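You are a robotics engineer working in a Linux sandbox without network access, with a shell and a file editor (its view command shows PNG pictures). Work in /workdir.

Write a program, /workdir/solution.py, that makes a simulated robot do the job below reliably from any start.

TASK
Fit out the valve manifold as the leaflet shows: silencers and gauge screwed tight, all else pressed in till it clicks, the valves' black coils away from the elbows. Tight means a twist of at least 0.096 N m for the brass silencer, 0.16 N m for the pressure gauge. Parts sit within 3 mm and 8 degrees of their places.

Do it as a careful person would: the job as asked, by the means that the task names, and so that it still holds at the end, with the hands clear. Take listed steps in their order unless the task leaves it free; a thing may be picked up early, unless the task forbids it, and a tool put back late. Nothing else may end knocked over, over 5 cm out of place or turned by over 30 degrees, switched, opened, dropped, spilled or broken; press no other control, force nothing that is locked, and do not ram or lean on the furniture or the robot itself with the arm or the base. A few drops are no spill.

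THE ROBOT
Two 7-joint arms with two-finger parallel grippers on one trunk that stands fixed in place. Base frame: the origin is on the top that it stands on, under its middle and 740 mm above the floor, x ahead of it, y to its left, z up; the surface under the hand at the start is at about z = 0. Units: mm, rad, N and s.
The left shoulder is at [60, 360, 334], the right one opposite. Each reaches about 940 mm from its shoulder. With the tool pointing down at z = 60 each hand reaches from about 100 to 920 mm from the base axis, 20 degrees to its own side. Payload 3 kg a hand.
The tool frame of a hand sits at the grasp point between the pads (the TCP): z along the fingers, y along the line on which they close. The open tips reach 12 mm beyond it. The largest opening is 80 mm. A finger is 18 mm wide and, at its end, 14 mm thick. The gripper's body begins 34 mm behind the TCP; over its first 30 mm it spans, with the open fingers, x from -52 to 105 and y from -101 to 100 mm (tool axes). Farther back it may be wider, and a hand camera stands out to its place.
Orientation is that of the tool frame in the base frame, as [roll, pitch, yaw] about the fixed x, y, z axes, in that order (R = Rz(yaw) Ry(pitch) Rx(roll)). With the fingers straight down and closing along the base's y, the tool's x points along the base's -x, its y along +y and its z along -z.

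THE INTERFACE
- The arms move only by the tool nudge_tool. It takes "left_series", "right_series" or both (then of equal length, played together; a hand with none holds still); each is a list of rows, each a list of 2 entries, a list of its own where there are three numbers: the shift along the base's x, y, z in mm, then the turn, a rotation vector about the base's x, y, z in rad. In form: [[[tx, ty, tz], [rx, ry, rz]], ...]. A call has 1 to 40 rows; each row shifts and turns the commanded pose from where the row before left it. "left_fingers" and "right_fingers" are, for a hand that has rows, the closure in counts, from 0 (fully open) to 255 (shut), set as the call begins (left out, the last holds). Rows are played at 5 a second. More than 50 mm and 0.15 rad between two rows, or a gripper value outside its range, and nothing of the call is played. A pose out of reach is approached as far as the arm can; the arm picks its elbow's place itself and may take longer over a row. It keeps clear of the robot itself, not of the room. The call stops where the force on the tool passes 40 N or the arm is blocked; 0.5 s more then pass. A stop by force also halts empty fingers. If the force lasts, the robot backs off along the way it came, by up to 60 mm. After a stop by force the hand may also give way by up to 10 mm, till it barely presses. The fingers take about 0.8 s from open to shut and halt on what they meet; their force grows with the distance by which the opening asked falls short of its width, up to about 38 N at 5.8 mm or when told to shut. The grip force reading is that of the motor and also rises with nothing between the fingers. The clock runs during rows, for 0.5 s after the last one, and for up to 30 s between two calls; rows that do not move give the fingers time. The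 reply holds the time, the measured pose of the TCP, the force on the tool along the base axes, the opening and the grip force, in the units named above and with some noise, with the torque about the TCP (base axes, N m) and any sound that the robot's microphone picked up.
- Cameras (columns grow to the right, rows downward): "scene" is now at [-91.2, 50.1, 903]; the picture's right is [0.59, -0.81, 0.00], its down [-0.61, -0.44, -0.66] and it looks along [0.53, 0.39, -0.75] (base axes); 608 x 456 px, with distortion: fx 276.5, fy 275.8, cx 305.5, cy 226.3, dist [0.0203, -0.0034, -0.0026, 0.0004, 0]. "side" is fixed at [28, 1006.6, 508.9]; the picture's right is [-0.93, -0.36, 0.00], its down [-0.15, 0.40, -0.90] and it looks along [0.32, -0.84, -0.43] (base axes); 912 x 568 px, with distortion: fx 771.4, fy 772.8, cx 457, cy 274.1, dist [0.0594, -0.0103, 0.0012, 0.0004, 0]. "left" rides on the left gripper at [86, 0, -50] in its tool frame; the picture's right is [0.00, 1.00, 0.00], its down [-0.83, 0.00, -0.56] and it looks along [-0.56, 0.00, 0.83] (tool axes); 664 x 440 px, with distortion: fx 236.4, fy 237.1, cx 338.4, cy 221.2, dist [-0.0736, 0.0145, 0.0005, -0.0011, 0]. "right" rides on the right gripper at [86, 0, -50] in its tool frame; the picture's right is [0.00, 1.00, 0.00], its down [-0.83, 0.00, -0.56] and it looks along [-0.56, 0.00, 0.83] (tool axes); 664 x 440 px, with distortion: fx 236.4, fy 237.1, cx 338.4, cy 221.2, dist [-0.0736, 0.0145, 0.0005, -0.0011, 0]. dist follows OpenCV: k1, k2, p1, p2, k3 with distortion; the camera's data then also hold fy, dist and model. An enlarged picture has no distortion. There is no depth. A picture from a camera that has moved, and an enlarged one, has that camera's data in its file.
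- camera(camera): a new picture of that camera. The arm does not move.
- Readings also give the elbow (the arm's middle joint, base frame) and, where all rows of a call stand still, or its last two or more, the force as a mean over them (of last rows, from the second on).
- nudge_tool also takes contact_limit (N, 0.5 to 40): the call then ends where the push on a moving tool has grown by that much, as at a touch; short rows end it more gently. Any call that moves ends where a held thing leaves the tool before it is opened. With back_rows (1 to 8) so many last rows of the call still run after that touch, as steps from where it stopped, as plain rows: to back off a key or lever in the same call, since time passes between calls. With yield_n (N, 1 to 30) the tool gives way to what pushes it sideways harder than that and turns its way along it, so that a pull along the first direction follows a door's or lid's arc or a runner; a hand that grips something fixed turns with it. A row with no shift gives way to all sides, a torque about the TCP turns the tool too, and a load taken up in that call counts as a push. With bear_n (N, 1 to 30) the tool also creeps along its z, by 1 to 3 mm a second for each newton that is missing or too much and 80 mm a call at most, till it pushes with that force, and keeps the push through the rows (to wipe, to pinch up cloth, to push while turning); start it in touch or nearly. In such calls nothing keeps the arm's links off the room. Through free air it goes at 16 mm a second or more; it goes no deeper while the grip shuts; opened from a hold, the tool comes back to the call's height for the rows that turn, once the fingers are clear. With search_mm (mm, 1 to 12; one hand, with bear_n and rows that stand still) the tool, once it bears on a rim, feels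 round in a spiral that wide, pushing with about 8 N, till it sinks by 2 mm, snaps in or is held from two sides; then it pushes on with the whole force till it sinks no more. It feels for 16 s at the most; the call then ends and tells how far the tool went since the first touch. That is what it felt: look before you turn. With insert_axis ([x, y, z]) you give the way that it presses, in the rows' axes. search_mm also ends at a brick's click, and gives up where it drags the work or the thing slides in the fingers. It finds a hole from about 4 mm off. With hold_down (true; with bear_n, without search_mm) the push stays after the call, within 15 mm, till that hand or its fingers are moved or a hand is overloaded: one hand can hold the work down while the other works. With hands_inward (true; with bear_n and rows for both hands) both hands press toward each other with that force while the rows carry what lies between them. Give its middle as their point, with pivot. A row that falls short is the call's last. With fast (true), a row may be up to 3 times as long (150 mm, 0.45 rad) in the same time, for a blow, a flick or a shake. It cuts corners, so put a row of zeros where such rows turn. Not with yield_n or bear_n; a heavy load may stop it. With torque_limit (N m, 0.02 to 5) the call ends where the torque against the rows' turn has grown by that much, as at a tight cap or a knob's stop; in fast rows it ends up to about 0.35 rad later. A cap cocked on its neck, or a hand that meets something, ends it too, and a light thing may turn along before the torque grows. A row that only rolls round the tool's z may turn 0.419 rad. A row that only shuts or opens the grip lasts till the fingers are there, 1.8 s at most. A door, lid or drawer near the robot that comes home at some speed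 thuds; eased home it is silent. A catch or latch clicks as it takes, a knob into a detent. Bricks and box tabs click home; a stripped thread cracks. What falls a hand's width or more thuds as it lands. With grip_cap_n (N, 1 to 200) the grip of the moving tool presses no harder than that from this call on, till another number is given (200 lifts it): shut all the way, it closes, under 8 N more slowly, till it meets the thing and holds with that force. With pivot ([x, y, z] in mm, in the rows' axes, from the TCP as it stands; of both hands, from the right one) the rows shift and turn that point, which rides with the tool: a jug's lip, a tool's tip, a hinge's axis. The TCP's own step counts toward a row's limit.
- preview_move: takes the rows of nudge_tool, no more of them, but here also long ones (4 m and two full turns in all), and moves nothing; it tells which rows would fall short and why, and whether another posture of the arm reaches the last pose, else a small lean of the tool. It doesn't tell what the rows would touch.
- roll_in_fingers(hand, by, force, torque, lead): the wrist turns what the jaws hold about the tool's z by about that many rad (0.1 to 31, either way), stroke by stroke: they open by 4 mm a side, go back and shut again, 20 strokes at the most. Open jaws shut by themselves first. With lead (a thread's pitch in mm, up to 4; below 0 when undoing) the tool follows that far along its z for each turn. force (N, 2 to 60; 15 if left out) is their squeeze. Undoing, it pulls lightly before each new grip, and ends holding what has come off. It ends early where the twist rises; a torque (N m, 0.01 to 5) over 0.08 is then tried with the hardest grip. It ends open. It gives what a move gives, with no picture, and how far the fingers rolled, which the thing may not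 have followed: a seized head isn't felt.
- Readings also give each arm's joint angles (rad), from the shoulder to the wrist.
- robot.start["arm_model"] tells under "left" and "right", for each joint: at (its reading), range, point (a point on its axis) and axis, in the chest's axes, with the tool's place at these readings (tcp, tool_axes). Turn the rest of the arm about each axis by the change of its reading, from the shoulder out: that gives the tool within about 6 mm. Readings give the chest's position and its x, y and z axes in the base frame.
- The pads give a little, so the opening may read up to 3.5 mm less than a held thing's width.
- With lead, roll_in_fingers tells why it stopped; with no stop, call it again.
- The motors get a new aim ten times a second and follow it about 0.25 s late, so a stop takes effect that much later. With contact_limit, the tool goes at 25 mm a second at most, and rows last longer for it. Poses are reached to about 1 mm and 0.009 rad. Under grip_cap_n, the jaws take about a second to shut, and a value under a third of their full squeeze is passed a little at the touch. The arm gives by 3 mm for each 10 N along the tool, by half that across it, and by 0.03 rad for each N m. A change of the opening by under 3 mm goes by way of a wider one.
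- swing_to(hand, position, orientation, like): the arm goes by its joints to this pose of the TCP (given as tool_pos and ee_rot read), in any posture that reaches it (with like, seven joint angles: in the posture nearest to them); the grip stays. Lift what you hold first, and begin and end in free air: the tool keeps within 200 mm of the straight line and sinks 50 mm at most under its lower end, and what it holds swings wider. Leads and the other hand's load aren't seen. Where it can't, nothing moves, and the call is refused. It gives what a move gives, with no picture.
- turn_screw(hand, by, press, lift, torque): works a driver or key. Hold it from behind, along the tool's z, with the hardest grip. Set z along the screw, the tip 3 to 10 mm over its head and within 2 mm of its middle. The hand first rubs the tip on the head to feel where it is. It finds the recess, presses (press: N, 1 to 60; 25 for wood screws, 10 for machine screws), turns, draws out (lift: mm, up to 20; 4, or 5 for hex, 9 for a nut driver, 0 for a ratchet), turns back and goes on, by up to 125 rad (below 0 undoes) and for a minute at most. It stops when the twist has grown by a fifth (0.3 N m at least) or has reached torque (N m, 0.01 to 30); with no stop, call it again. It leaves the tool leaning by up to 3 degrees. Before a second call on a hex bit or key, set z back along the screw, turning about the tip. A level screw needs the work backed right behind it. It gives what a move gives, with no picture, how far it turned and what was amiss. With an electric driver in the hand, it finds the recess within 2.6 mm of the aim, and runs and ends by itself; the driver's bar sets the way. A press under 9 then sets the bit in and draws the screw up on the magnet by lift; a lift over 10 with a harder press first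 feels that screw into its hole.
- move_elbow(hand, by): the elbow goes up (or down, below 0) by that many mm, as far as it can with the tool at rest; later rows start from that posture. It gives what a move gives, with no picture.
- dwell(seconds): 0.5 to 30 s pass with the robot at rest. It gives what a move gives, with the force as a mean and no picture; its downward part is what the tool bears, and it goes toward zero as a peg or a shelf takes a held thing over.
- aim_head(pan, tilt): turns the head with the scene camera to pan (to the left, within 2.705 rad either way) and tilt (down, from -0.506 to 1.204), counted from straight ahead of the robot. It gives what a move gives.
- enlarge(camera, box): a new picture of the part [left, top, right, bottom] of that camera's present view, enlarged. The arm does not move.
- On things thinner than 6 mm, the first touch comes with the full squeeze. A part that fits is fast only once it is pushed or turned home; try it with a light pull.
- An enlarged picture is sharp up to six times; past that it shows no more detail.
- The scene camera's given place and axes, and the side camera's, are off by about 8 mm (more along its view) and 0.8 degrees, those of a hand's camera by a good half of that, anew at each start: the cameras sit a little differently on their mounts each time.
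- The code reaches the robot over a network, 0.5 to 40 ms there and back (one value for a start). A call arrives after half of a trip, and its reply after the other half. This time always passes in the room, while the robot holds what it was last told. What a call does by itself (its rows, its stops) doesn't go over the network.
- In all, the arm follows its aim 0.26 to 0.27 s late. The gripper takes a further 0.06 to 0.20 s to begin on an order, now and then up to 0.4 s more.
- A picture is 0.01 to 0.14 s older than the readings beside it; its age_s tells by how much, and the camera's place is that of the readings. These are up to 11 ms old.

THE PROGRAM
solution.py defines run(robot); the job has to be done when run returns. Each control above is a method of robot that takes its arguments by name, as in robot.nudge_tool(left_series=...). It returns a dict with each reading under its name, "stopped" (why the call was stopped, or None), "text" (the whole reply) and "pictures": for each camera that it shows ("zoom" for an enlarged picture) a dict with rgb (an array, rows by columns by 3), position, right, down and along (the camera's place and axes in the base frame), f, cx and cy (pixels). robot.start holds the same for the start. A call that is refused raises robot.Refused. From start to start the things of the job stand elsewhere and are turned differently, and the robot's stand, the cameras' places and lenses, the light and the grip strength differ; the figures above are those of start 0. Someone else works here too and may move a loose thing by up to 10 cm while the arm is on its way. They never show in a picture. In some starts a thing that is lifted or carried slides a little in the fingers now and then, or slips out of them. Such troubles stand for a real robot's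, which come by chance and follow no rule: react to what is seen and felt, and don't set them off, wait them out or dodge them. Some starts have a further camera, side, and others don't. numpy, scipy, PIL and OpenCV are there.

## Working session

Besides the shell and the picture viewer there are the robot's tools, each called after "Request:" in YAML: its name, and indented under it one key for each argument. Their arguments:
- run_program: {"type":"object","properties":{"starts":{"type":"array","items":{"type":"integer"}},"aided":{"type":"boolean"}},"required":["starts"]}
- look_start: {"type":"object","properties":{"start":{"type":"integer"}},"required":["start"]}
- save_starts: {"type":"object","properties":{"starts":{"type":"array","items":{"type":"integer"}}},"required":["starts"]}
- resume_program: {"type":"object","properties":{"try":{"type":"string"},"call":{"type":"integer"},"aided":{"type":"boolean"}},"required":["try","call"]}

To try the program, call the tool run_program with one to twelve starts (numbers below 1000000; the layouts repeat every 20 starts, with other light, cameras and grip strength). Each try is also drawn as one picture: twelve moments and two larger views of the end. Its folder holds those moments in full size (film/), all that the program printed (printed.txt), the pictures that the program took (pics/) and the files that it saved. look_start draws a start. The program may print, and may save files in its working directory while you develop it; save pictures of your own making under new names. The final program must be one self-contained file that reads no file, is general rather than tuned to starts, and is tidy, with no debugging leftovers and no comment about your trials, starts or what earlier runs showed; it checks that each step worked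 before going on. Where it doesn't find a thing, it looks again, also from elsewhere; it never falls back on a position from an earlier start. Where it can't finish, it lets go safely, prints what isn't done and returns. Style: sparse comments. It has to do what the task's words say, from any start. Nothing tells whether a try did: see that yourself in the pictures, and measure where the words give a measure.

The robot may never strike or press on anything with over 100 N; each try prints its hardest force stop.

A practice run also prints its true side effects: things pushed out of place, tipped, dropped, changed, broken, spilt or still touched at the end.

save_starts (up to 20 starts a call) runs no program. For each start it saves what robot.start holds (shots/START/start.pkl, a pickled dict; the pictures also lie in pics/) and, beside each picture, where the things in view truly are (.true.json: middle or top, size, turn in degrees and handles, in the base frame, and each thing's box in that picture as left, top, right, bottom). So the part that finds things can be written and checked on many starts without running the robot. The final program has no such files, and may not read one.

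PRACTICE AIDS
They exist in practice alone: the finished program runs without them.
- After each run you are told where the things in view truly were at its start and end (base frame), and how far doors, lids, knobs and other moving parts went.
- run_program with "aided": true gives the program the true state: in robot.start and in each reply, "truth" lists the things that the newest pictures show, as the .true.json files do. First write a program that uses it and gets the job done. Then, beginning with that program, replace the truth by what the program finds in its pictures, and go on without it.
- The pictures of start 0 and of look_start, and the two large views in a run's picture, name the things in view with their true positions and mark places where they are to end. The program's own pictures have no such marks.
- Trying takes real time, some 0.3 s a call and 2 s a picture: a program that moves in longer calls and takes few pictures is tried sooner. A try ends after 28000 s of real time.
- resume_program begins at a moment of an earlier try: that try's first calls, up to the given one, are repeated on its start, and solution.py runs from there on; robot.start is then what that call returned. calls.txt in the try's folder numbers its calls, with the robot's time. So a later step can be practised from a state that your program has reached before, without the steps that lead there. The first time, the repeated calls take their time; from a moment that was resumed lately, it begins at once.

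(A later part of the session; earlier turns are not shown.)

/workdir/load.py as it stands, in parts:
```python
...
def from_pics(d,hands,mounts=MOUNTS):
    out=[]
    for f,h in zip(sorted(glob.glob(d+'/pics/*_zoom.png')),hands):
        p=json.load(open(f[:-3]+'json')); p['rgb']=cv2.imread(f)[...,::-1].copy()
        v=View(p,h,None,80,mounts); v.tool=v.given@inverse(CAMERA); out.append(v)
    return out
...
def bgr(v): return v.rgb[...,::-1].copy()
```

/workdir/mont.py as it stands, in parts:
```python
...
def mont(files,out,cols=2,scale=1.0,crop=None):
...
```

```bash
cd /workdir; cat src/a_geo.py src/b_arm.py src/c_rig.py
```

```text
"""Fits out the valve manifold in the leaflet's order.

The hand cameras are calibrated on the manifold's holes and the parts are found by fitting solid
models to the pictures. A part that lies is set upright by passing it from hand to hand.
"""
import itertools

import cv2
import numpy as np
from scipy import ndimage
from scipy.optimize import least_squares
from scipy.sparse.csgraph import dijkstra
from scipy.spatial import ConvexHull, cKDTree
from scipy.spatial.transform import Rotation

HANDS = ("left", "right")
OTHER = {"left": "right", "right": "left"}
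X, Y, Z = np.eye(3)
RNG = np.random.default_rng(1)


class Trouble(Exception):
    """A step did not work; the caller may try again."""


# ---------------------------------------------------------------- geometry

def unit(v):
    v = np.asarray(v, float)
    return v / np.maximum(np.linalg.norm(v, axis=-1, keepdims=True), 1e-12)


def turn(axis, degrees):
    return Rotation.from_rotvec(unit(axis) * np.radians(degrees)).as_matrix()


def rotvec(R):
    return Rotation.from_matrix(R).as_rotvec()


def pose(p=(0, 0, 0), R=np.eye(3)):
    p, R = np.asarray(p, float), np.asarray(R, float)
    T = np.zeros(np.broadcast_shapes(p.shape[:-1], R.shape[:-2]) + (4, 4))
    T[..., :3, :3], T[..., :3, 3], T[..., 3, 3] = R, p, 1
    return T


def inverse(T):
    R = np.swapaxes(T[..., :3, :3], -1, -2)
    return pose(-(R @ T[..., :3, 3:])[..., 0], R)


def apply(T, points):
    return points @ np.swapaxes(T[..., :3, :3], -1, -2) + T[..., None, :3, 3]


def shifted(T, by):
    return pose(T[..., :3, 3] + by, T[..., :3, :3])


def stepped(T, step):
    """T shifted by step[:3] and turned about its own origin by step[3:], both in base axes."""
    return pose(T[:3, 3] + step[..., :3], Rotation.from_rotvec(step[..., 3:]).as_matrix() @ T[:3, :3])


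def difference(A, B):
    return np.r_[B[:3, 3] - A[:3, 3], rotvec(B[:3, :3] @ A[:3, :3].T)]


def gap(A, B):
    """Distance in mm and angle in degrees between two poses."""
    d = difference(A, B)
    return np.linalg.norm(d[:3]), np.degrees(np.linalg.norm(d[3:]))


def pointing_down(yaw):
    return turn(Z, yaw) @ np.diag([-1.0, 1, -1])


def direction(azimuth, tilt):
    return turn(Z, azimuth) @ turn(Y, tilt) @ Z


def box_distance(points, boxes):
    """Least signed distance of points (..., n, 3) to axis-parallel boxes (m, 2, 3)."""
    least = np.full(points.shape[:-2], np.inf)
    if points.shape[-2] == 0:
        return least
    for low, high in np.asarray(boxes, points.dtype):
        d = np.maximum(low - points, points - high)
        out = np.maximum(d, 0)
        deepest = np.maximum(np.maximum(d[..., 0], d[..., 1]), d[..., 2])
        d = np.sqrt(np.einsum("...k,...k", out, out)) + np.minimum(deepest, 0)
        least = np.minimum(least, d.min(-1))
    return least


def box_skin(boxes, spacing):
    skins = []
    for low, high in np.asarray(boxes, float):
        axes = [np.linspace(a, b, int(np.ceil((b - a) / spacing)) + 1) for a, b in zip(low, high)]
        grid = np.stack(np.meshgrid(*axes), -1).reshape(-1, 3)
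        skins.append(grid[((grid == low) | (grid == high)).any(1)])
    return np.vstack(skins)


# ---------------------------------------------------------------- the robot's own shape and reach

CAMERA = pose([86, 0, -50], np.array([[0, 1, 0], [-0.8269, 0, -0.5624], [-0.5624, 0, 0.8269]]).T)
PALM = np.array([[[-32, -103, -100], [32, 103, -34]],
                 [[68, -18, -72], [106, 18, -32]],
                 [[20, -9, -105], [86, 9, -45]],
                 [[-56, -56, -190], [56, 56, -100]]], float)
PALM_SKIN = box_skin(PALM, 25)

# Spheres that cover the arm with all joints at zero: link, centre from the shoulder, radius.
SPHERES = np.array([
    (0, 0, 0, -290, 82), (0, 0, 0, -230, 80), (0, 0, 0, -170, 72), (0, 0, 0, -110, 72),
    (1, 0, -68, 0, 62), (1, 0, 68, 0, 62), (1, 0, 0, 0, 65),
    (2, 0, 0, 100, 70), (2, 0, 0, 190, 62),
    (3, 20, 0, 260, 70), (3, 82, -52, 316, 62), (3, 82, 52, 316, 62),
    (4, 0, 0, 400, 70), (4, 0, 0, 480, 62),
    (5, 0, -55, 560, 55), (5, 0, 55, 560, 55), (5, 0, -75, 630, 50), (5, 0, 75, 630, 50),
    (5, 0, -72, 700, 56), (5, 0, 72, 700, 56),
    (6, 0, 0, 700, 55), (6, -88, 0, 655, 52), (6, -88, 0, 720, 52)], float)
LINK, RADIUS = SPHERES[:, 0].astype(int), SPHERES[:, 4]


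def fingers(opening):
    h = opening / 2
    one = np.array([[[-9.5, h, -10], [9.5, h + 15, 12]], [[-11, h, -34], [11, h + 27, -10]]])
    other = one.copy()
    other[:, :, 1] = -one[:, ::-1, 1]
    return np.vstack([one, other])


class Arm:
    def __init__(self, model, chest):
        self.at = np.array(model["at"])
        self.low, self.high = np.array(model["range"]).T
        self.points = np.array(model["point"]) + chest
        self.axes = unit(model["axis"])
        self.cross = np.array([np.cross(np.eye(3), a) for a in self.axes])
        self.tool = pose(np.array(model["tcp"]) + chest,
                         Rotation.from_matrix(np.array(model["tool_axes"]).T).as_matrix())
        self.shoulder = self.points[0]
        stretched = inverse(self.links(np.zeros((1, 7)))[0, LINK])
        self.centres = apply(stretched, (SPHERES[:, 1:4] + self.shoulder)[:, None])

    def links(self, q):
        angle = (q - self.at)[..., None, None]
        R = np.eye(3) + np.sin(angle) * self.cross + (1 - np.cos(angle)) * (self.cross @ self.cross)
        joints = pose(self.points - (R @ self.points[..., None])[..., 0], R)
        frames = [np.broadcast_to(np.eye(4), (len(q), 4, 4))]
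        for j in range(7):
            frames.append(frames[-1] @ joints[:, j])
        return np.stack(frames, 1)

    def tcp(self, q):
        return self.links(np.atleast_2d(q))[:, 7] @ self.tool

    def body(self, q):
        """Sphere centres and tool poses for joint angles (n, 7)."""
        frames = self.links(q)
        return apply(frames[:, LINK], self.centres)[:, :, 0], frames[:, 7] @ self.tool

    def slack(self, q):
        return np.minimum(q - self.low, self.high - q)

    def awkwardness(self, q):
        tight = np.maximum(0.5 - self.slack(q), 0)
        return 0.8 * q[..., 2] ** 2 + 8 * (tight ** 2).sum(-1) + 0.25 * np.abs(q[..., 4])

    def solve(self, T, q, steps=45, ease=True):
        """Joint angles near q for the tool poses T, and which of them are reached."""
        low, high = self.low + 0.03, self.high - 0.03
        q = np.clip(q, low, high)
        for i in range(steps + 1):
            frames = self.links(q)
            tool = frames[:, 7] @ self.tool
            error = np.c_[(T[..., :3, 3] - tool[:, :3, 3]) / 300,
                          rotvec(T[..., :3, :3] @ np.swapaxes(tool[:, :3, :3], 1, 2))]
            if i == steps:
                return q, np.linalg.norm(error, axis=1) < 1e-3
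            axes = (frames[:, :7, :3, :3] @ self.axes[..., None])[..., 0]
            lever = tool[:, None, :3, 3] - apply(frames[:, :7], self.points[:, None])[:, :, 0]
            J = np.concatenate([np.cross(axes, lever) / 300, axes], 2)
            wish = np.zeros_like(q)
            if ease and i < steps - 6:
                wish = 0.8 * (np.maximum(self.low + 0.4 - q, 0) - np.maximum(q - self.high + 0.4, 0))
                wish[:, 2] -= 0.15 * q[:, 2]
            free = np.ones_like(q)
            for _ in range(2):
                Jf = J * free[..., None]
                Jt = np.swapaxes(Jf, 1, 2)
                rest = error[..., None] - Jt @ wish[..., None]
                step = wish * free + (Jf @ np.linalg.solve(Jt @ Jf + 3e-4 * np.eye(6), rest))[..., 0]
                free = free * ~((q <= low) & (step < 0) | (q >= high) & (step > 0))
            step *= np.minimum(1, 0.4 / np.maximum(np.abs(step).max(1), 1e-9))[:, None]
            q = np.clip(q + step, low, high)

    def postures(self, T):
        """Postures for the tool poses T (n, 4, 4): the index of the pose and the joint angles."""
        rolls = np.array([0, 1.3, -1.3, 2.6, -2.6])
        index = np.repeat(np.arange(len(T)), len(rolls))
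        T = T[index]
        wrist = T[:, :3, 3] - 207 * T[:, :3, 2] - self.shoulder
        q = np.tile([0, 0, 0, 2.5, 0, 0.3, 0], (len(T), 1))
        q[:, 0] = np.arctan2(wrist[:, 1], wrist[:, 0]) * np.sign(self.axes[0, 2])
        q[:, 4] = np.tile(rolls, len(T) // len(rolls))
        for _ in range(2):
            tool = self.tcp(q)
            x = (np.swapaxes(tool[:, :3, :3], 1, 2) @ T[:, :3, :1])[..., 0]
            spin = np.arctan2(x[:, 1], x[:, 0]) * np.sign(self.axes[6] @ self.tool[:3, 2])
            middle = (self.low[6] + self.high[6]) / 2
            q[:, 6] = (q[:, 6] + spin - middle + np.pi) % (2 * np.pi) + middle - np.pi
        q, reached = self.solve(T, q)
        return index[reached], q[reached]

    def self_clearance(self, centres, tools):
        near, far = LINK <= 2, LINK >= 5
        inner = centres[:, near]
        hand = apply(tools, PALM_SKIN)
        d = np.linalg.norm(inner[:, :, None] - hand[:, None], axis=3) - RADIUS[near, None]
        e = (np.linalg.norm(inner[:, :, None] - centres[:, None, far], axis=3)
             - RADIUS[near, None] - RADIUS[far])
        return np.minimum(d.min((1, 2)), e.min((1, 2)))


class View:
    """An enlarged picture of a hand camera."""

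    def __init__(self, picture, hand, tool, opening, mounts):
        self.rgb, self.hand, self.tool, self.opening = picture["rgb"], hand, tool, opening
        axes = np.array([picture["right"], picture["down"], picture["along"]]).T
        self.given = pose(picture["position"], Rotation.from_matrix(axes).as_matrix())
        self.f, self.centre = picture["f"], np.array([picture["cx"], picture["cy"]])
        self.size = np.array(self.rgb.shape[1::-1])
        self.mounts = mounts

    @property
    def pose(self):
        return self.given @ self.mounts[self.hand]

    def project(self, points, T=None):
        T = self.pose if T is None else T
        local = (points - T[:3, 3]) @ T[:3, :3]
        return local[..., :2] / np.maximum(local[..., 2:], 1) * self.f + self.centre

    def rays(self, pixels, T=None):
        T = self.pose if T is None else T
        flat = (pixels - self.centre) / self.f
        return flat @ T[:3, :2].T + T[:3, 2]

    def on_plane(self, pixels, z, T=None):
        T = self.pose if T is None else T
        rays = self.rays(pixels, T)
        return T[:3, 3] + rays * (z - T[2, 3]) / np.minimum(rays[..., 2:], -1e-3)

    def shows(self, pixels, border=0):
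        return ((pixels >= border) & (pixels <= self.size - 1 - border)).all(-1)


class Rig:
    """The robot with its readings, its pictures and its ways round what stands on the bench."""

    MAST = np.linspace([20, 0, 0], [-100, 0, 900], 12)
    SIDE_LIMIT = -505

    def __init__(self, robot):
        self.robot, self.state = robot, robot.start
        chest = np.array(robot.start["chest position"])
        self.arms = {h: Arm(robot.start["arm_model"][h], chest) for h in HANDS}
        self.mounts = {h: np.eye(4) for h in HANDS}
        self.loads = {h: np.zeros((0, 3)) for h in HANDS}
        self.obstacles = None

    def call(self, name, **arguments):
        try:
            reply = getattr(self.robot, name)(**arguments)
        except self.robot.Refused as refusal:
            raise Trouble(f"{name} was refused: {refusal}") from refusal
        if "left_tool_pos" in reply:
            self.state = reply
        return reply

    def tool(self, hand):
        return pose(self.state[hand + "_tool_pos"],
                    Rotation.from_euler("xyz", self.state[hand + "_ee_rot"]).as_matrix())

    def joints(self, hand):
        return np.array(self.state[hand + "_joint angles"])

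    def opening(self, hand):
        return self.state[hand + "_opening"]

    def force(self, hand):
        return np.array(self.state[hand + "_contact_force"])

    # ---- room for the arms

    def clearance(self, hand, q, other_q=None, hands_meet=False):
        """Free millimetres round the arm, beyond the margins, for each of the postures q."""
        arm = self.arms[hand]
        centres, tools = arm.body(q)
        skin = np.vstack([PALM_SKIN, box_skin(fingers(self.opening(hand)), 25), self.loads[hand]])
        points = apply(tools, skin)
        moving = LINK >= 2
        balls, radii = centres[:, moving], RADIUS[moving]
        gaps = [arm.self_clearance(centres, tools) - 26,
                points[..., 2].min(1) - 12,
                (balls[..., 2] - radii).min(1) - 30,
                (balls[..., 1] - radii).min(1) - self.SIDE_LIMIT,
                self.obstacles.query(points, distance_upper_bound=60)[0].min(1) - 12,
                (self.obstacles.query(balls, distance_upper_bound=150)[0] - radii).min(1) - 15]
        other_q = self.joints(OTHER[hand]) if other_q is None else other_q
        others, other_tool = (a[0] for a in self.arms[OTHER[hand]].body(other_q[None]))
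        others, other_radii = np.vstack([others, self.MAST]), np.r_[RADIUS, np.full(len(self.MAST), 70)]
        gaps.append((np.linalg.norm(balls[:, :, None] - others, axis=3)
                     - radii[:, None] - other_radii).min((1, 2)) - 15)
        gaps.append((np.linalg.norm(points[:, ::3, None] - others, axis=3) - other_radii).min((1, 2)) - 20)
        boxes = np.vstack([PALM, fingers(self.opening(OTHER[hand])), [[[-35, -35, -20], [35, 35, 45]]]])
        local = inverse(other_tool)
        gaps.append((box_distance(apply(local, balls)[:, :, None], boxes) - radii).min(1) - 15)
        if not hands_meet:
            gaps.append(box_distance(apply(local, points), boxes) - 15)
        return np.min(gaps, 0)

    def route(self, hand, goal):
        """Postures that lead to the goal through free air."""
        arm, start = self.arms[hand], self.joints(hand)
        ends = np.minimum(self.clearance(hand, np.array([start, goal])) - 2, 0)

        def passable(a, b):
            q = np.linspace(a, b, int(np.abs(b - a).max() / 0.035) + 3)
            away = np.abs(q[:, None] - [start, goal]).max(2)
            need = np.minimum(ends + 150 * away, 8).min(1)
            return all((self.clearance(hand, q[k::4]) >= need[k::4]).all() for k in (2, 0, 1, 3)
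                       if len(q) > k)

        if passable(start, goal):
            return [goal]
        lifts = [(q, up * Z + out * unit((arm.tcp(q)[0, :3, 3] - arm.shoulder) * [1, 1, 0]))
                 for q in (start, goal) for up, out in ((40, 0), (100, 0), (200, 0), (20, 70), (80, 120))]
        q, _ = arm.solve(np.array([shifted(arm.tcp(q)[0], by) for q, by in lifts]),
                         np.array([q for q, _ in lifts]), 20, ease=False)
        nodes, known = np.vstack([start, goal, q[self.clearance(hand, q) > 5]]), {}
        for spread in (0.2, 0.35, 0.5, 0.7):
            q = start + RNG.random((60, 1)) * (goal - start) + RNG.normal(0, spread, (60, 7))
            q[:, 1] -= RNG.random(60) * 0.4
            q = np.clip(q, arm.low + 0.22, arm.high - 0.22)
            nodes = np.vstack([nodes, q[self.clearance(hand, q) > 20][:25]])
            cost = np.linalg.norm(nodes[:, None] - nodes, axis=2) + 0.4
            for _ in range(60):
                for (i, j), free in known.items():
                    cost[i, j] = cost[j, i] = cost[i, j] if free else 0
                before = dijkstra(cost, indices=1, return_predecessors=True)[1]
                if before[0] < 0:
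                    break
                path = [0]
                while path[-1] != 1:
                    path.append(before[path[-1]])
                for edge in zip(path, path[1:]):
                    if edge not in known:
                        known[edge] = passable(*nodes[list(edge)])
                    if not known[edge]:
                        break
                else:
                    return list(nodes[path[1:]])
        raise Trouble("no free way for the arm")

    def travel(self, hand, goal, T=None):
        """Brings the arm to the posture goal, whose tool pose is T."""
        for q in self.route(hand, goal):
            aim = T if T is not None and np.allclose(q, goal) else self.arms[hand].tcp(q)[0]
            reply = self.call("swing_to", hand=hand, position=aim[:3, 3].tolist(), like=q.tolist(),
                              orientation=Rotation.from_matrix(aim[:3, :3]).as_euler("xyz").tolist())
            dev = self.joints(hand) - q  # DEV
            if np.abs(dev).max() > 0.15: print("  swing dev", hand, q.round(2), dev.round(2))  # DEV
            if reply["stopped"]:
                raise Trouble(reply["stopped"])

    def choose(self, hand, poses, costs=0, margin=5):
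        """The handiest free posture for one of the tool poses: its index and joint angles."""
        arm = self.arms[hand]
        index, q = arm.postures(poses)
        if len(q):
            cost = (arm.awkwardness(q) + 0.35 * np.linalg.norm(q - self.joints(hand), axis=1)
                    + np.broadcast_to(costs, len(poses))[index])
            order = np.argsort(cost)
            for batch in np.array_split(order, len(order) // 24 + 1):
                free = batch[self.clearance(hand, q[batch]) > margin]
                if len(free):
                    return index[free[0]], q[free[0]]
        raise Trouble("no free posture")

    # ---- short straight moves

    def nudge(self, hand, step, speed=30, rest=0, **options):
        """Shifts and turns the tool by step, at speed mm a row, and then rests for some rows."""
        step = np.r_[step, np.zeros(6 - len(step))]
        n = int(np.ceil(max(np.linalg.norm(step[:3]) / speed, np.linalg.norm(step[3:]) / 0.12, 1e-6)))
        n = min(n, 40 - rest)
        rows = [(step / n).reshape(2, 3).tolist()] * n + [[[0, 0, 0], [0, 0, 0]]] * rest
        return self.call("nudge_tool", **{hand + "_series": rows}, **options)

    # ---- pictures

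    def picture(self, hand, point, width):
        """An enlarged picture that is about width mm wide round a point."""
        lens = self.robot.start["pictures"][hand]
        size = np.array(lens["rgb"].shape[1::-1])
        local = apply(inverse(self.tool(hand) @ CAMERA @ self.mounts[hand]), np.array([point], float))[0]
        flat = local[:2] / local[2]
        r2 = flat @ flat
        middle = flat * (1 + lens["dist"][0] * r2 + lens["dist"][1] * r2 ** 2) * lens["f"]
        half = size / 2 * np.clip(width * lens["f"] / local[2] / size[0], 1 / 6, 1)
        middle = np.clip(middle + [lens["cx"], lens["cy"]], half, size - half)
        box = np.r_[middle - half, middle + half].round().astype(int).tolist()
        zoom = self.call("enlarge", camera=hand, box=box)["pictures"]["zoom"]
        return View(zoom, hand, self.tool(hand), self.opening(hand), self.mounts)

    def viewpoints(self, point, eyes):
        """Tool poses that put the camera at one of the eyes and see the point past the fingers."""
        turns = np.array([pointing_down(yaw) @ turn(Y, pitch) @ turn(X, roll)
                          for yaw in range(0, 360, 30) for pitch in (-25, 0, 25) for roll in (-25, 0, 25)])
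        eyes, turns = np.repeat(eyes, len(turns), 0), np.tile(turns, (len(eyes), 1, 1))
        sight = ((point - eyes)[:, None] @ turns @ CAMERA[:3, :3])[:, 0]
        across, below = np.degrees(np.arctan2(sight[:, :2].T, sight[:, 2]))
        good = (np.abs(across) < 24) & (below > -24) & (below < 5)
        poses = pose(eyes - turns @ CAMERA[:3, 3], turns)
        return poses[good], (1.5 * (1 + turns[:, 2, 2]) + np.abs(across) / 60)[good]

    def look(self, hand, point, eyes, width):
        poses, costs = self.viewpoints(point, np.atleast_2d(eyes))
        if not len(poses):
            raise Trouble("no way to look there")
        i, q = self.choose(hand, poses, costs, margin=12)
        self.travel(hand, q, poses[i])
        return self.picture(hand, point, width)
```

```bash
cd /workdir; cat devlib.py load.py cal2.py m4.py m5.py raw.py mont.py dump.py; python3 dump.py | head -150
```

```text
import pickle,time,json
np.set_printoptions(precision=2,suppress=True,linewidth=200)
LOG=[]
def keep(v,tag,**k):
    d={a:b for a,b in v.__dict__.items() if a in('rgb','hand','tool','opening','given','f','centre','size')}
    d['rgb']=cv2.imencode('.png',d['rgb'])[1]; d.update(tag=tag,**k); LOG.append(d); return v
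def save(): pickle.dump(LOG,open('log.pkl','wb'))
def rough_world(x0):
    y,t=np.meshgrid(np.arange(-600,700,10.),np.linspace(0,1,35))
    leaf=np.stack([x0+t*195,y,t*265],-1).reshape(-1,3)
    x,y=np.meshgrid(np.arange(100,620,10.),np.arange(-500,900,10.))
    y2,z=np.meshgrid(np.arange(-600,900,10.),np.arange(265,900,10.))
    return cKDTree(np.vstack([leaf,np.stack([x,y,65+0*x],-1).reshape(-1,3),np.stack([x0+220+0*z,y2,z],-1).reshape(-1,3)]))
def begin(rig):
    for h in HANDS:
        p=rig.tool(h)[:3,3]; rig.nudge(h,[0,0,360-p[2]]); 
    for h,p in(('right',[400,-250,380]),('left',[400,450,380])):
        T=pose(p,pointing_down(0)); i,q=rig.choose(h,T[None]); rig.travel(h,q,T)
def park(rig,h):
    T=pose([400,-280 if h=='right' else 450,380],pointing_down(0)); i,q=rig.choose(h,T[None]); rig.travel(h,q,T)
MAN={0:(295,300),1:(245,150),2:(245,150),3:(295,150),4:(245,150),5:(245,150),6:(295,200),7:(295,200),8:(245,250),9:(295,200),10:(245,150),11:(295,250),12:(245,350),13:(245,150),14:(295,150),15:(245,200),16:(245,150),17:(295,150),18:(245,150),19:(245,250)}
LX=[435.0,413.6,496.3,536.5,512.0,454.5,359.7,451.1,441.6,377.6,543.1,457.5,326.3,523.1,515.4,413.7,330.0,530.8,534.2,435.5]
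LY=[518,525.1,452.8,307.9,434.7,406.6,396.3,497.9,505.7,496.1,395.2,528.6,473,309.4,338.4,523.9,420.7,305.8,428,511.4]
def which(robot): return int(np.argmin(np.hypot(np.array(LX)-robot.start['left_tool_pos'][0],np.array(LY)-robot.start['left_tool_pos'][1])))
def rough2(M):
    t=rough_world(M[0]+225).data
    return cKDTree(np.vstack([t,box_skin([[[M[0]-400,M[1]+345,60],[M[0]+230,M[1]+700,110]]],10)]))
import glob,json,cv2,pickle,sys,time
for f in sorted(glob.glob('/workdir/src/*.py')):
    exec(compile(open(f).read(),f,'exec'))
np.set_printoptions(precision=2,suppress=True,linewidth=200)
from mont import mont
MOUNTS={h:np.eye(4) for h in HANDS}
def from_pics(d,hands,mounts=MOUNTS):
    out=[]
    for f,h in zip(sorted(glob.glob(d+'/pics/*_zoom.png')),hands):
        p=json.load(open(f[:-3]+'json')); p['rgb']=cv2.imread(f)[...,::-1].copy()
        v=View(p,h,None,80,mounts); v.tool=v.given@inverse(CAMERA); out.append(v)
    return out
def from_log(d,mounts=MOUNTS):
    out=[]
    for e in pickle.load(open(d+'/log.pkl','rb')):
        v=View.__new__(View); v.__dict__.update(e); v.rgb=cv2.imdecode(e['rgb'],1); v.mounts=mounts; out.append(v)
    return out
def bgr(v): return v.rgb[...,::-1].copy()
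from load import *
V=from_pics('runs/006_start2',['left']*6+['right']*10+['left']*7+['right']*40)
H=np.array([[x,y] for y in(63,27,-9,-45) for x in(-34,-1,29)]+[[-26,109],[26,109],[0,-103]],float)
rad=np.array([5.1,5.6,4.1]*4+[6.1,6.1,7.3])
def corr(c): return pose(c[:3],Rotation.from_rotvec(c[3:]).as_matrix())
def blobs(v):
    g=cv2.GaussianBlur(v.rgb.astype(np.float32).mean(2),(0,0),1)
    k=int(v.f/np.linalg.norm(v.pose[:3,3]-[245,150,25])*18)|1
    bg=cv2.morphologyEx(g,cv2.MORPH_CLOSE,np.ones((k,k),np.uint8))
    n,l,st,ce=cv2.connectedComponentsWithStats(((g<0.72*bg)&(bg>70)).astype(np.uint8))
    return np.array([ce[i] for i in range(1,n) if 30<st[i,4] and st[i,4]>0.6*st[i,2]*st[i,3]])
C=V[:16]; obs=[]
for v in C:
    b=blobs(v); X_=v.on_plane(b,25)[:,:2]-[245,150]
    best=max(((np.linalg.norm(X_[:,None]-H[None]-(x-h),axis=2).min(0)<2).sum(),tuple(x-h)) for x in X_ for h in H if np.linalg.norm(x-h)<15)
    D=np.linalg.norm(X_[:,None]-H[None]-best[1],axis=2)
    obs.append(np.array([(j,*b[D[:,j].argmin()]) for j in range(15) if D[:,j].min()<2]))
def T_(v,x): return v.given@corr(x[:6] if v.hand=='left' else x[6:12])
def man(x): return (H+(x[16:46].reshape(-1,2) if len(x)>16 else 0))@turn(Z,x[15])[:2,:2].T+x[12:14]
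def f(x): return np.concatenate([(v.on_plane(o[:,1:],x[14],T_(v,x))[:,:2]-man(x)[o[:,0].astype(int)]).ravel() for v,o in zip(C,obs)])
s=least_squares(f,np.r_[np.zeros(12),245,150,25,0],x_scale='jac'); x=s.x; print(x[:3],x[6:9],x[12:],s.fun.std())
x=np.r_[x,np.zeros(30),rad,rad-1,1.0]
a=np.linspace(0,2*np.pi,32,endpoint=False); u=np.c_[np.cos(a),np.sin(a)]
def edges(v,x,w):
    g=cv2.GaussianBlur(v.rgb.astype(np.float32).mean(2),(0,0),0.6); out=[]
    for i,h in enumerate(man(x)):
      for ring in(0,1):
        rr=x[46+15*ring+i]+np.arange(-w-0.3,w+0.3,0.04)
        P=np.concatenate([h+u[:,None]*rr[None,:,None],np.full((32,len(rr),1),x[14]-ring*x[-1])],2)
        uv=v.project(P,T_(v,x))
        if not v.shows(uv,2).all(): continue
        val=ndimage.map_coordinates(g,[uv[...,1],uv[...,0]],order=1); d=np.abs(ndimage.gaussian_filter1d(val,2.5,axis=1,order=1))
        d=d[:,7:-7]; k=d.argmax(1)
        for j in range(32):
            if 0<k[j]<d.shape[1]-1 and d[j,k[j]]>0.5: out.append((i,ring,*uv[j,k[j]+7]))
    return np.array(out)
for w in(0.45,0.4,0.35,0.3,0.3,0.25,0.25):
    obs=[edges(v,x,w) for v in C]
    def f(x):
        M=man(x); r=[]
        for v,o in zip(C,obs):
            i,g=o[:,0].astype(int),o[:,1].astype(int)
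            r.append(np.linalg.norm(v.on_plane(o[:,2:],(x[14]-g*x[-1])[:,None],T_(v,x))[:,:2]-M[i],axis=1)-x[46+15*g+i])
        return np.concatenate(r+[x[16:46]*0.05])
    s=least_squares(f,x,x_scale='jac',loss='soft_l1',f_scale=0.05,max_nfev=15); x=s.x; print(x[:3],x[6:9],x[12:16],x[-1],s.fun.std())
print(np.c_[H+x[16:46].reshape(-1,2),x[46:61],x[61:76]].T)
pickle.dump({'left':corr(x[:6]),'right':corr(x[6:12])},open('m006.pkl','wb'))
MOUNTS.update(pickle.load(open('m006.pkl','rb')))
def ortho(v,c,half,s,z):
    a,b=np.meshgrid(np.arange(half[0],-half[0],-s),np.arange(half[1],-half[1],-s),indexing='ij')
    uv=v.project(np.stack([c[0]+a,c[1]+b,z+0*a],-1)).astype(np.float32)
    return cv2.remap(bgr(v),uv[...,0],uv[...,1],cv2.INTER_CUBIC)
M=man(x)
for i in(6,7,8,14,13):
  for v in C[12:16]:
    P=np.concatenate([M[i]+u[:,None]*np.arange(2,9,0.2)[None,:,None],np.full((32,35,1),x[14])],2); uv=v.project(P)
    if v.shows(uv).all(): print(i,ndimage.map_coordinates(v.rgb.mean(2),[uv[...,1],uv[...,0]],order=1).mean(0).round().astype(int)); break
E3=[v for v in from_log('runs/007_start3') if v.tag=='edge']
def tri(obs): return least_squares(lambda p:np.concatenate([E3[k].project(p)-uv for k,uv in obs.items()]),[500.,500,100])
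for o in({0:(369,221),1:(297,287),2:(328,281),3:(259,249)},{0:(511,223),1:(184,368),2:(292,347),3:(121,215)}):
    r=tri(o); print(r.x-[300,150,0],r.fun)
def run(robot):
    rig=Rig(robot); rig.obstacles=rough_world(470)
    truth=robot.start['truth']; t0=time.time()
    begin(rig)
    M=np.array([245,150,25.])
    def look(h,p,az,tilt,d,w,tag):
        try: keep(rig.look(h,np.array(p,float),np.array(p)+d*direction(az,tilt),w),tag); print(tag,round(time.time()-t0),end='; ')
        except Trouble as e: print('FAIL',tag,az,tilt,e)
    for h in HANDS:
        for az,tilt,d in((0,0,330),(180,12,270),(90,30,260),(270,30,260),(0,30,260),(-45,20,220)): look(h,M,az,tilt,d,330,'cal')
        if h=='right':
            for y in(-100,-30,40,100): look(h,M+[0,y,0],0,10,170,110,'hole')
        park(rig,h)
    for t in truth:
        n=t['name']; p=t['centre']
        if n.split()[-1] not in('valve','module','connector','plug','silencer','gauge') or n=='green valve' or p[1]==257: continue
        h='right' if p[1]<280 else 'left'
        if rig.tool(OTHER[h])[2,3]<370: park(rig,OTHER[h])
        for az,tilt in((0,5),(180,50),(-70,50),(70,50)): look(h,p,az,tilt,175,130,n)
    for h in HANDS: park(rig,h)
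    T=pose([400,150,300],pointing_down(0))
    R=pointing_down(90)@turn(Y,-55.8)
    if (R@CAMERA[:3,2])[2]<-0.1: R=pointing_down(90)@turn(Y,55.8)
    C=pose(np.array([400,-110,340])-R@CAMERA[:3,3],R); print(R@CAMERA[:3,2])
    i,q=rig.choose('right',C[None],margin=-30); rig.travel('right',q,C)
    for yaw in(0,90,180):
        T=pose([400,150,300],pointing_down(yaw)); i,q=rig.choose('left',T[None]); rig.travel('left',q,T)
        keep(rig.picture('right',[400,150,360],420),'hand',other=rig.tool('left'))
        if yaw==90: rig.nudge('left',[0,0,0],rest=6,left_fingers=200)
        keep(rig.picture('right',[400,150,310],130),'finger',other=rig.tool('left'))
    keep(rig.picture('left',[400,150,300],110),'own')
    for w in (0,255,200,128):
        rig.nudge('left',[0,0,0],rest=6,left_fingers=w); print(w,rig.opening('left'),rig.state['left_gripper_force'])
    save()
def run(robot):
  try:
    rig=Rig(robot); s=which(robot); M=np.array([*MAN[s],26.]); rig.obstacles=rough2(M)
    truth=robot.start['truth']; t0=time.time(); print(time.ctime())
    begin(rig)
    def look(h,p,az,tilt,d,w,tag):
        try: keep(rig.look(h,np.array(p,float),np.array(p)+d*direction(az,tilt),w),tag); print(tag,round(time.time()-t0),round(time.process_time()),rig.state['time'],end='; ')
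        except Trouble as e: print('FAIL',tag,az,tilt,e)
    if s==3:
        for az,tilt,d in((0,0,330),(180,12,270),(90,30,260),(270,30,260),(0,30,260)): look('left',M,az,tilt,d,330,'cal')
        for az,tilt in((0,2),(-70,40),(70,40),(0,35)): look('left',[376,332,9],az,tilt,170,130,'valve')
        for az,tilt in((0,2),(-90,55),(-140,45),(-90,25)): look('left',M+[200,348,70],az,tilt,300,300,'edge')
        look('left',M+[-50,348,70],-60,50,300,400,'edge')
    else:
        for h in HANDS:
            for az,tilt,d in((0,0,330),(180,12,270),(90,30,260),(270,30,260),(0,30,260)): look(h,M,az,tilt,d,330,'cal')
            park(rig,h)
        R=pointing_down(90)@turn(Y,-55.8)
        if (R@CAMERA[:3,2])[2]<-0.1: R=pointing_down(90)@turn(Y,55.8)
        C=pose(np.array([400,-130,340])-R@CAMERA[:3,3],R); print(C)
        i,q=rig.choose('right',C[None],margin=-30); rig.travel('right',q,C)
        for yaw in(0,90,180):
            T=pose([400,180,300],pointing_down(yaw)); i,q=rig.choose('left',T[None],margin=-20); rig.travel('left',q,T)
            if yaw==180: rig.nudge('left',[0,0,0],rest=6,left_fingers=200)
            keep(rig.picture('right',[400,180,380],520),'hand',other=rig.tool('left'))
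            keep(rig.picture('right',[400,180,310],130),'finger',other=rig.tool('left'))
        keep(rig.picture('left',[400,180,300],110),'own')
        for w in (0,255,200,128):
            rig.nudge('left',[0,0,0],rest=6,left_fingers=w); print(w,rig.opening('left'),rig.state['left_gripper_force'])
        T=pose([380,230,200],pointing_down(10))
        for k in range(3):
            T=shifted(T,[13,-17,5]); i,q=rig.choose('left',T[None],margin=-50); rig.travel('left',q,T)
            for j in range(4):
                d=difference(rig.tool('left'),T); print(d[:3],np.degrees(d[3:])); rig.nudge('left',d,rest=1)
            print()
    print(time.ctime())
  finally: save()
import pickle,cv2,numpy as np
MAN={0:(295,300),1:(245,150),2:(245,150),3:(295,150),4:(245,150),5:(245,150),6:(295,200),7:(295,200),8:(245,250),9:(295,200),10:(245,150),11:(295,250),12:(245,350),13:(245,150),14:(295,150),15:(245,200),16:(245,150),17:(295,150),18:(245,150),19:(245,250)}
def start(s): return pickle.load(open(f'/workdir/shots/{s}/start.pkl','rb'))
def proj(P,X):
    v=(X-P['position'])@np.array([P['right'],P['down'],P['along']]).T
    x,y=v[...,0]/np.maximum(v[...,2],1),v[...,1]/np.maximum(v[...,2],1); r2=x*x+y*y; k1,k2,p1,p2,_=P['dist']
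    k=1+k1*r2+k2*r2*r2
    return np.stack([P['cx']+P['f']*(x*k+2*p1*x*y+p2*(r2+2*x*x)),P['cy']+P['fy']*(y*k+p1*(r2+2*y*y)+2*p2*x*y)],-1)
import sys,cv2,numpy as np
def mont(files,out,cols=2,scale=1.0,crop=None):
    ims=[]
    for f in files:
        im=cv2.imread(f) if isinstance(f,str) else f
        if crop: im=im[crop[1]:crop[3],crop[0]:crop[2]]
        if scale!=1: im=cv2.resize(im,None,fx=scale,fy=scale,interpolation=cv2.INTER_CUBIC if scale>1 else cv2.INTER_AREA)
        ims.append(im)
    h=max(i.shape[0] for i in ims); w=max(i.shape[1] for i in ims)
    rows=(len(ims)+cols-1)//cols
    M=np.zeros((rows*h,cols*w,3),np.uint8)
    for k,i in enumerate(ims):
        M[k//cols*h:k//cols*h+i.shape[0],k%cols*w:k%cols*w+i.shape[1]]=i
    cv2.imwrite(out,M)
if __name__=='__main__':
    mont(sys.argv[4:],sys.argv[1],int(sys.argv[2]),float(sys.argv[3]))
import json,glob,pickle
for s in range(20):
    d=pickle.load(open(f'shots/{s}/start.pkl','rb'))
    seen={}
    for f in glob.glob(f'shots/{s}/pics/*.true.json'):
        for t in json.load(open(f))['things']:
            seen[(t['name'],tuple(t.get('centre',[0,0,0])))]=t
    print('==',s,d['left_tool_pos'],d['right_tool_pos'],d['head pan, tilt'])
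    sh={'blanking module':'blank','brass silencer':'sil','elbow connector':'elb','pressure gauge':'gauge','stop plug':'plug','fitting holder':'FH','valve holder':'VH','blue valve':'blue','green valve':'green','orange valve':'orange'}
    print('; '.join(f"{sh.get(k[0],k[0])} {','.join(str(int(x)) for x in k[1])} y{t.get('yaw',999):.0f}"+(f" T{t['tilt']}" if t.get('tilt') else '') for k,t in sorted(seen.items()) if k[0] not in('ball bearing','output flange','pin carrier')))
    for k,t in seen.items():
        if 'yaw' not in t and s==1: print(t)
== 0 [435.0, 518.0, 353.0] [484.3, 28.1, 335.5] [0.628, 0.85]
blank 455,347,23 y-90; blue 377,404,27 y-97; sil 345,141,23 y146; sil 360,360,23 y-62; elb 390,317,19 y-170; elb 392,135,7 y-29 T90; elb 583,49,19 y160; FH 449,173,10 y-81; green 275,502,27 y175; orange 455,503,35 y-90; gauge 403,47,22 y-3; plug 342,530,17 y-6; VH 455,425,10 y-90
== 1 [413.6, 525.1, 263.5] [550.6, 100.7, 318.3] [0.204, 1.028]
blank 328,218,15 y-75; blue 257,374,27 y-43; sil 338,100,23 y23; sil 473,-118,23 y-9; elb 316,324,19 y1; elb 331,161,19 y71; elb 459,-50,7 y32 T69; FH 405,25,10 y-90; green 386,424,27 y64; leaflet 574,150,133 y-90; orange 540,420,27 y130; gauge 350,-69,22 y-105; plug 341,20,17 y20; third main switch 571,542,8 y999; VH 405,275,10 y-90
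{'name': 'third main switch', 'centre': [571.0, 542.0, 8.0], 'handles': [[576.0, 542.0, 8.0]], 'moves': 'turns', 'axis': [-1.0, 0.0, 0.0], 'pivot': [564.0, 542.0, 8.0], 'now': 90.0, 'shut_open': [0.0, 90.0], 'box': [344, 253, 354, 258]}
== 2 [496.3, 452.8, 264.5] [598.9, -2.2, 330.2] [0.265, 1.093]
blank 328,169,15 y-105 T180; blue 373,436,27 y48; sil 346,-50,9 y122 T90; sil 409,-122,23 y-94; elb 291,-123,19 y56; elb 337,257,7 y43 T90; elb 498,-115,19 y-13; FH 410,34,10 y-90; green 405,301,35 y-90; leaflet 572,190,133 y-92; orange 308,374,27 y-4; gauge 313,4,21 y-59 T90; plug 317,105,7 y-83 T86; third main switch 571,542,8 y999; VH 405,275,10 y-90
== 3 [536.5, 307.9, 250.7] [573.4, -213.6, 288.1] [0.527, 0.983]
blank 383,197,15 y-168; blue 459,246,35 y-90; sil 381,69,23 y58; sil 488,-139,23 y172; elb 254,-77,19 y-104; elb 357,-82,19 y50; elb 551,-106,19 y-160; green 455,435,27 y-74; leaflet 624,-390,133 y-90; leaflet 624,150,133 y-90; orange 376,332,9 y24 T90; gauge 422,-113,22 y35; plug 341,-29,17 y86; VH 459,272,10 y-90
== 4 [512.0, 434.7, 304.2] [631.7, -49.6, 329.2] [0.576, 1.004]
blank 430,434,15 y48; blue 316,195,27 y-15; sil 332,129,23 y12; sil 371,150,9 y53 T90; elb 196,-39,19 y71; elb 296,-14,19 y-11; elb 326,33,19 y32; FH 405,25,10 y-90; green 279,321,27 y-118; leaflet 568,163,133 y-91; orange 268,392,27 y-134; gauge 459,-133,22 y-3; plug 332,-50,17 y114; third main switch 571,542,8 y999; VH 405,275,10 y-90
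== 5 [454.5, 406.6, 316.9] [484.4, -25.3, 311.1] [0.272, 1.07]
blank 248,-57,15 y97; blue 399,252,35 y-93; sil 354,-135,23 y-104; sil 430,3,35 y-90; elb 310,226,19 y-63; elb 318,60,7 y-122 T90; elb 324,31,10 y23 T90; FH 405,25,10 y-90; green 456,433,27 y-120; leaflet 574,150,133 y-90; orange 369,385,35 y142; gauge 436,-122,21 y3 T90; plug 316,304,17 y-67; third main switch 570,543,8 y999; VH 400,278,10 y-93
== 6 [359.7, 396.3, 292.5] [623.8, 16.3, 267.6] [0.414, 1.054]
blank 362,335,15 y68; blue 304,468,27 y-25; sil 358,162,23 y-32; sil 416,-93,23 y-30; elb 362,102,19 y-46; elb 364,214,19 y150; elb 477,105,25 y-90; FH 455,75,10 y-90; green 464,338,35 y-94; leaflet 624,200,133 y-90; orange 367,412,27 y31; gauge 364,3,22 y-32; plug 270,44,17 y111; VH 462,312,10 y-94
== 7 [451.1, 497.9, 303.5] [548.8, 110.7, 335.2] [0.485, 1.087]
blank 464,259,23 y-88; blue 462,311,35 y-88; sil 368,101,23 y119; sil 378,194,23 y-130; elb 225,47,19 y-124; elb 383,33,19 y148; elb 384,322,19 y-159; FH 455,75,10 y-90; green 283,410,27 y142; leaflet 624,200,133 y-90; orange 357,380,27 y-97; gauge 397,-23,22 y-127; plug 378,245,7 y-82 T86; third main switch 621,592,8 y999; VH 461,337,10 y-88
== 8 [441.6, 505.7, 306.5] [625.4, 25.6, 309.5] [0.311, 1.052]
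blank 257,58,15 y-82; blue 332,285,9 y-88 T90; sil 331,80,23 y70; sil 345,216,9 y24 T90; elb 334,412,19 y7; elb 432,103,25 y94 T5; elb 488,-6,19 y-176; FH 405,125,10 y-90; green 422,528,27 y57; leaflet 574,250,133 y-90; orange 515,519,27 y-44; gauge 405,43,33 y-90; plug 308,13,17 y82; third main switch 571,642,8 y999; VH 405,375,10 y-90
== 9 [377.6, 496.1, 251.7] [621.8, 44.0, 279.8] [0.264, 1.021]
blank 248,429,15 y-93; blue 455,299,35 y-90; sil 374,113,23 y27; sil 429,-78,23 y91; elb 300,-6,19 y-88; elb 377,302,19 y-106; elb 559,-73,19 y-24; FH 455,75,10 y-90; green 571,467,27 y120; leaflet 609,203,133 y-90; orange 417,481,27 y-63; gauge 371,204,17 y-49 T57; plug 388,375,17 y156; third main switch 621,592,8 y999; VH 455,325,10 y-90
== 10 [543.1, 395.2, 280.2] [566.8, -29.3, 345.3] [0.311, 1.107]
blank 301,385,15 y49; blue 326,217,27 y23; sil 306,2,23 y60; sil 346,25,23 y174; elb 295,-80,19 y53; elb 329,95,19 y103; elb 518,-75,19 y113; FH 402,19,10 y-89; green 319,313,27 y-124; leaflet 572,174,133 y-89; orange 205,349,27 y127; gauge 404,-63,33 y-89; plug 483,-149,17 y118; third main switch 570,543,8 y999; VH 405,275,10 y-90
== 11 [457.5, 528.6, 262.6] [562.6, 23.9, 298.4] [0.457, 1.016]
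blank 455,297,23 y-90; blue 399,538,27 y-54; sil 384,146,23 y-94; sil 391,96,23 y-18; elb 382,229,19 y-6; elb 382,267,19 y94; elb 460,530,19 y69; FH 455,125,10 y-90; green 381,366,27 y9; leaflet 624,250,133 y-90; orange 288,521,27 y-159; gauge 372,3,22 y142; plug 503,-7,17 y69; third main switch 621,642,8 y999; VH 455,375,10 y-90
== 12 [326.3, 473.0, 297.1] [611.2, 5.3, 313.2] [0.517, 1.021]
blank 404,501,23 y-91; blue 330,434,27 y-107; sil 321,175,23 y-85; sil 355,83,23 y93; elb 267,174,19 y13; elb 320,300,19 y-149; elb 461,293,7 y146 T69; green 196,587,27 y-103; leaflet 574,-190,133 y-90; leaflet 574,350,133 y-90; orange 434,632,27 y-158; gauge 412,102,22 y71; plug 440,349,12 y-15 T58; VH 405,475,10 y-90
== 13 [523.1, 309.4, 307.3] [638.1, -150.3, 314.7] [0.288, 1.068]
blank 399,192,23 y-93; blue 402,244,35 y-93; sil 336,-49,23 y-147; sil 380,3,35 y-90; elb 330,85,19 y-177; elb 345,133,7 y113 T90; elb 530,-99,19 y-29; green 324,8,27 y39; leaflet 566,156,133 y-90; leaflet 574,-390,133 y-90; orange 326,381,9 y132 T90; gauge 330,-102,22 y78; plug 328,196,17 y39; third main switch 570,543,8 y999; VH 403,270,10 y-93
== 14 [515.4, 338.4, 279.5] [532.6, -107.2, 337.2] [0.377, 1.082]
blank 478,427,15 y115; blue 389,137,20 y0 T86; sil 377,44,23 y-58; sil 512,-119,23 y-73; elb 224,-3,19 y-115; elb 328,-40,19 y27; elb 369,72,7 y16 T90; green 258,330,27 y19; leaflet 625,155,133 y-91; orange 292,443,27 y79; gauge 455,-57,33 y-90; plug 378,235,17 y26; third main switch 621,542,8 y999; VH 455,275,10 y-90
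== 15 [413.7, 523.9, 353.0] [485.0, -6.9, 346.9] [0.278, 1.056]
blank 307,403,15 y-39; blue 312,480,27 y10; sil 386,-105,23 y104; sil 438,-72,23 y-84; elb 270,4,19 y-28; elb 312,273,19 y-160; elb 325,335,19 y44; FH 405,75,10 y-90; green 330,150,27 y-8; leaflet 569,155,133 y-89; orange 511,459,27 y170; gauge 324,-59,22 y20; plug 222,20,17 y18; third main switch 571,592,8 y999
== 16 [330.0, 420.7, 333.8] [484.7, 21.0, 327.0] [0.354, 1.051]
blank 332,96,15 y-20; blue 262,353,27 y-34; sil 320,-17,23 y29; sil 493,-104,23 y-159; elb 154,139,19 y-98; elb 315,218,19 y67; elb 453,-35,19 y-107; FH 405,25,10 y-90; green 529,421,27 y79; leaflet 574,150,133 y-90; orange 306,418,27 y-106; gauge 352,-75,22 y-108; plug 189,309,17 y-92; VH 405,275,10 y-90
== 17 [530.8, 305.8, 304.5] [465.0, -137.4, 266.9] [0.244, 1.042]
blank 442,425,15 y-118; blue 309,360,27 y-147; sil 384,-119,23 y-128; sil 389,61,23 y0; elb 281,-100,19 y59; elb 377,144,19 y-140; elb 526,-143,19 y-35; FH 455,25,10 y-90; green 387,220,9 y-36 T90; leaflet 623,157,133 y-91; orange 533,437,27 y72; gauge 455,-113,22 y-47; plug 366,104,17 y147
== 18 [534.2, 428.0, 298.7] [483.6, -38.8, 271.3] [0.169, 1.026]
blank 405,197,23 y-90; blue 272,380,27 y147; sil 314,154,23 y-179; sil 391,-155,23 y19; elb 322,-82,19 y-46; elb 324,171,7 y53 T90; elb 414,-82,19 y169; FH 407,36,10 y-95; green 495,412,27 y27; leaflet 574,150,133 y-90; orange 316,305,27 y174; gauge 347,55,22 y-33; plug 506,-112,17 y38; third main switch 570,543,8 y999
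== 19 [435.5, 511.4, 325.0] [646.5, 56.1, 277.0] [0.417, 1.035]
blank 403,292,23 y-95; blue 408,343,35 y-95; sil 314,206,23 y99; sil 469,-34,23 y-176; elb 328,302,19 y171; elb 358,230,19 y148; elb 453,57,19 y-93; FH 405,125,10 y-90; green 265,441,27 y-71; leaflet 574,250,133 y-90; orange 376,531,27 y38; gauge 337,32,22 y2; plug 349,-26,17 y-166; third main switch 571,642,8 y999; VH 410,369,10 y-95
```

View /workdir/start0/pics/000_scene.png

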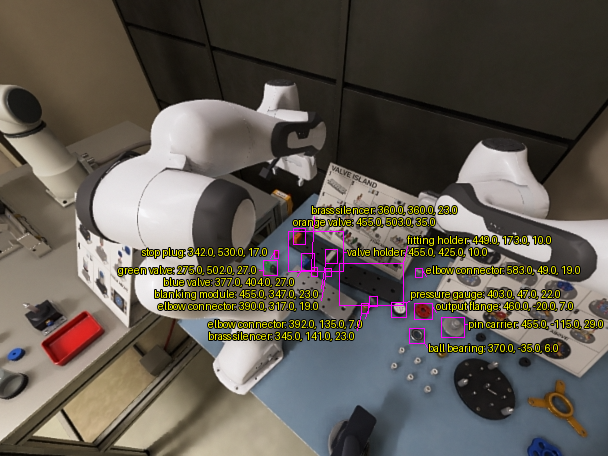

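```bash
cd /workdir; cat > t3.py <<'E'
from load import *
V=from_pics('runs/006_start2',['left']*6+['right']*10+['left']*7+['right']*40)
mont([bgr(V[i]) for i in (16,17,18,20,21,22)],'v/a.png',2,1)
mont([bgr(V[i]) for i in (23,24,25,26,27,28)],'v/b.png',2,1)
mont([bgr(V[i]) for i in (29,30,33,34,35,36)],'v/c.png',2,1)
mont([bgr(V[i]) for i in (37,40,41,43,44,45)],'v/d.png',2,1)
E
python3 t3.py
```

```text
(no output)
```

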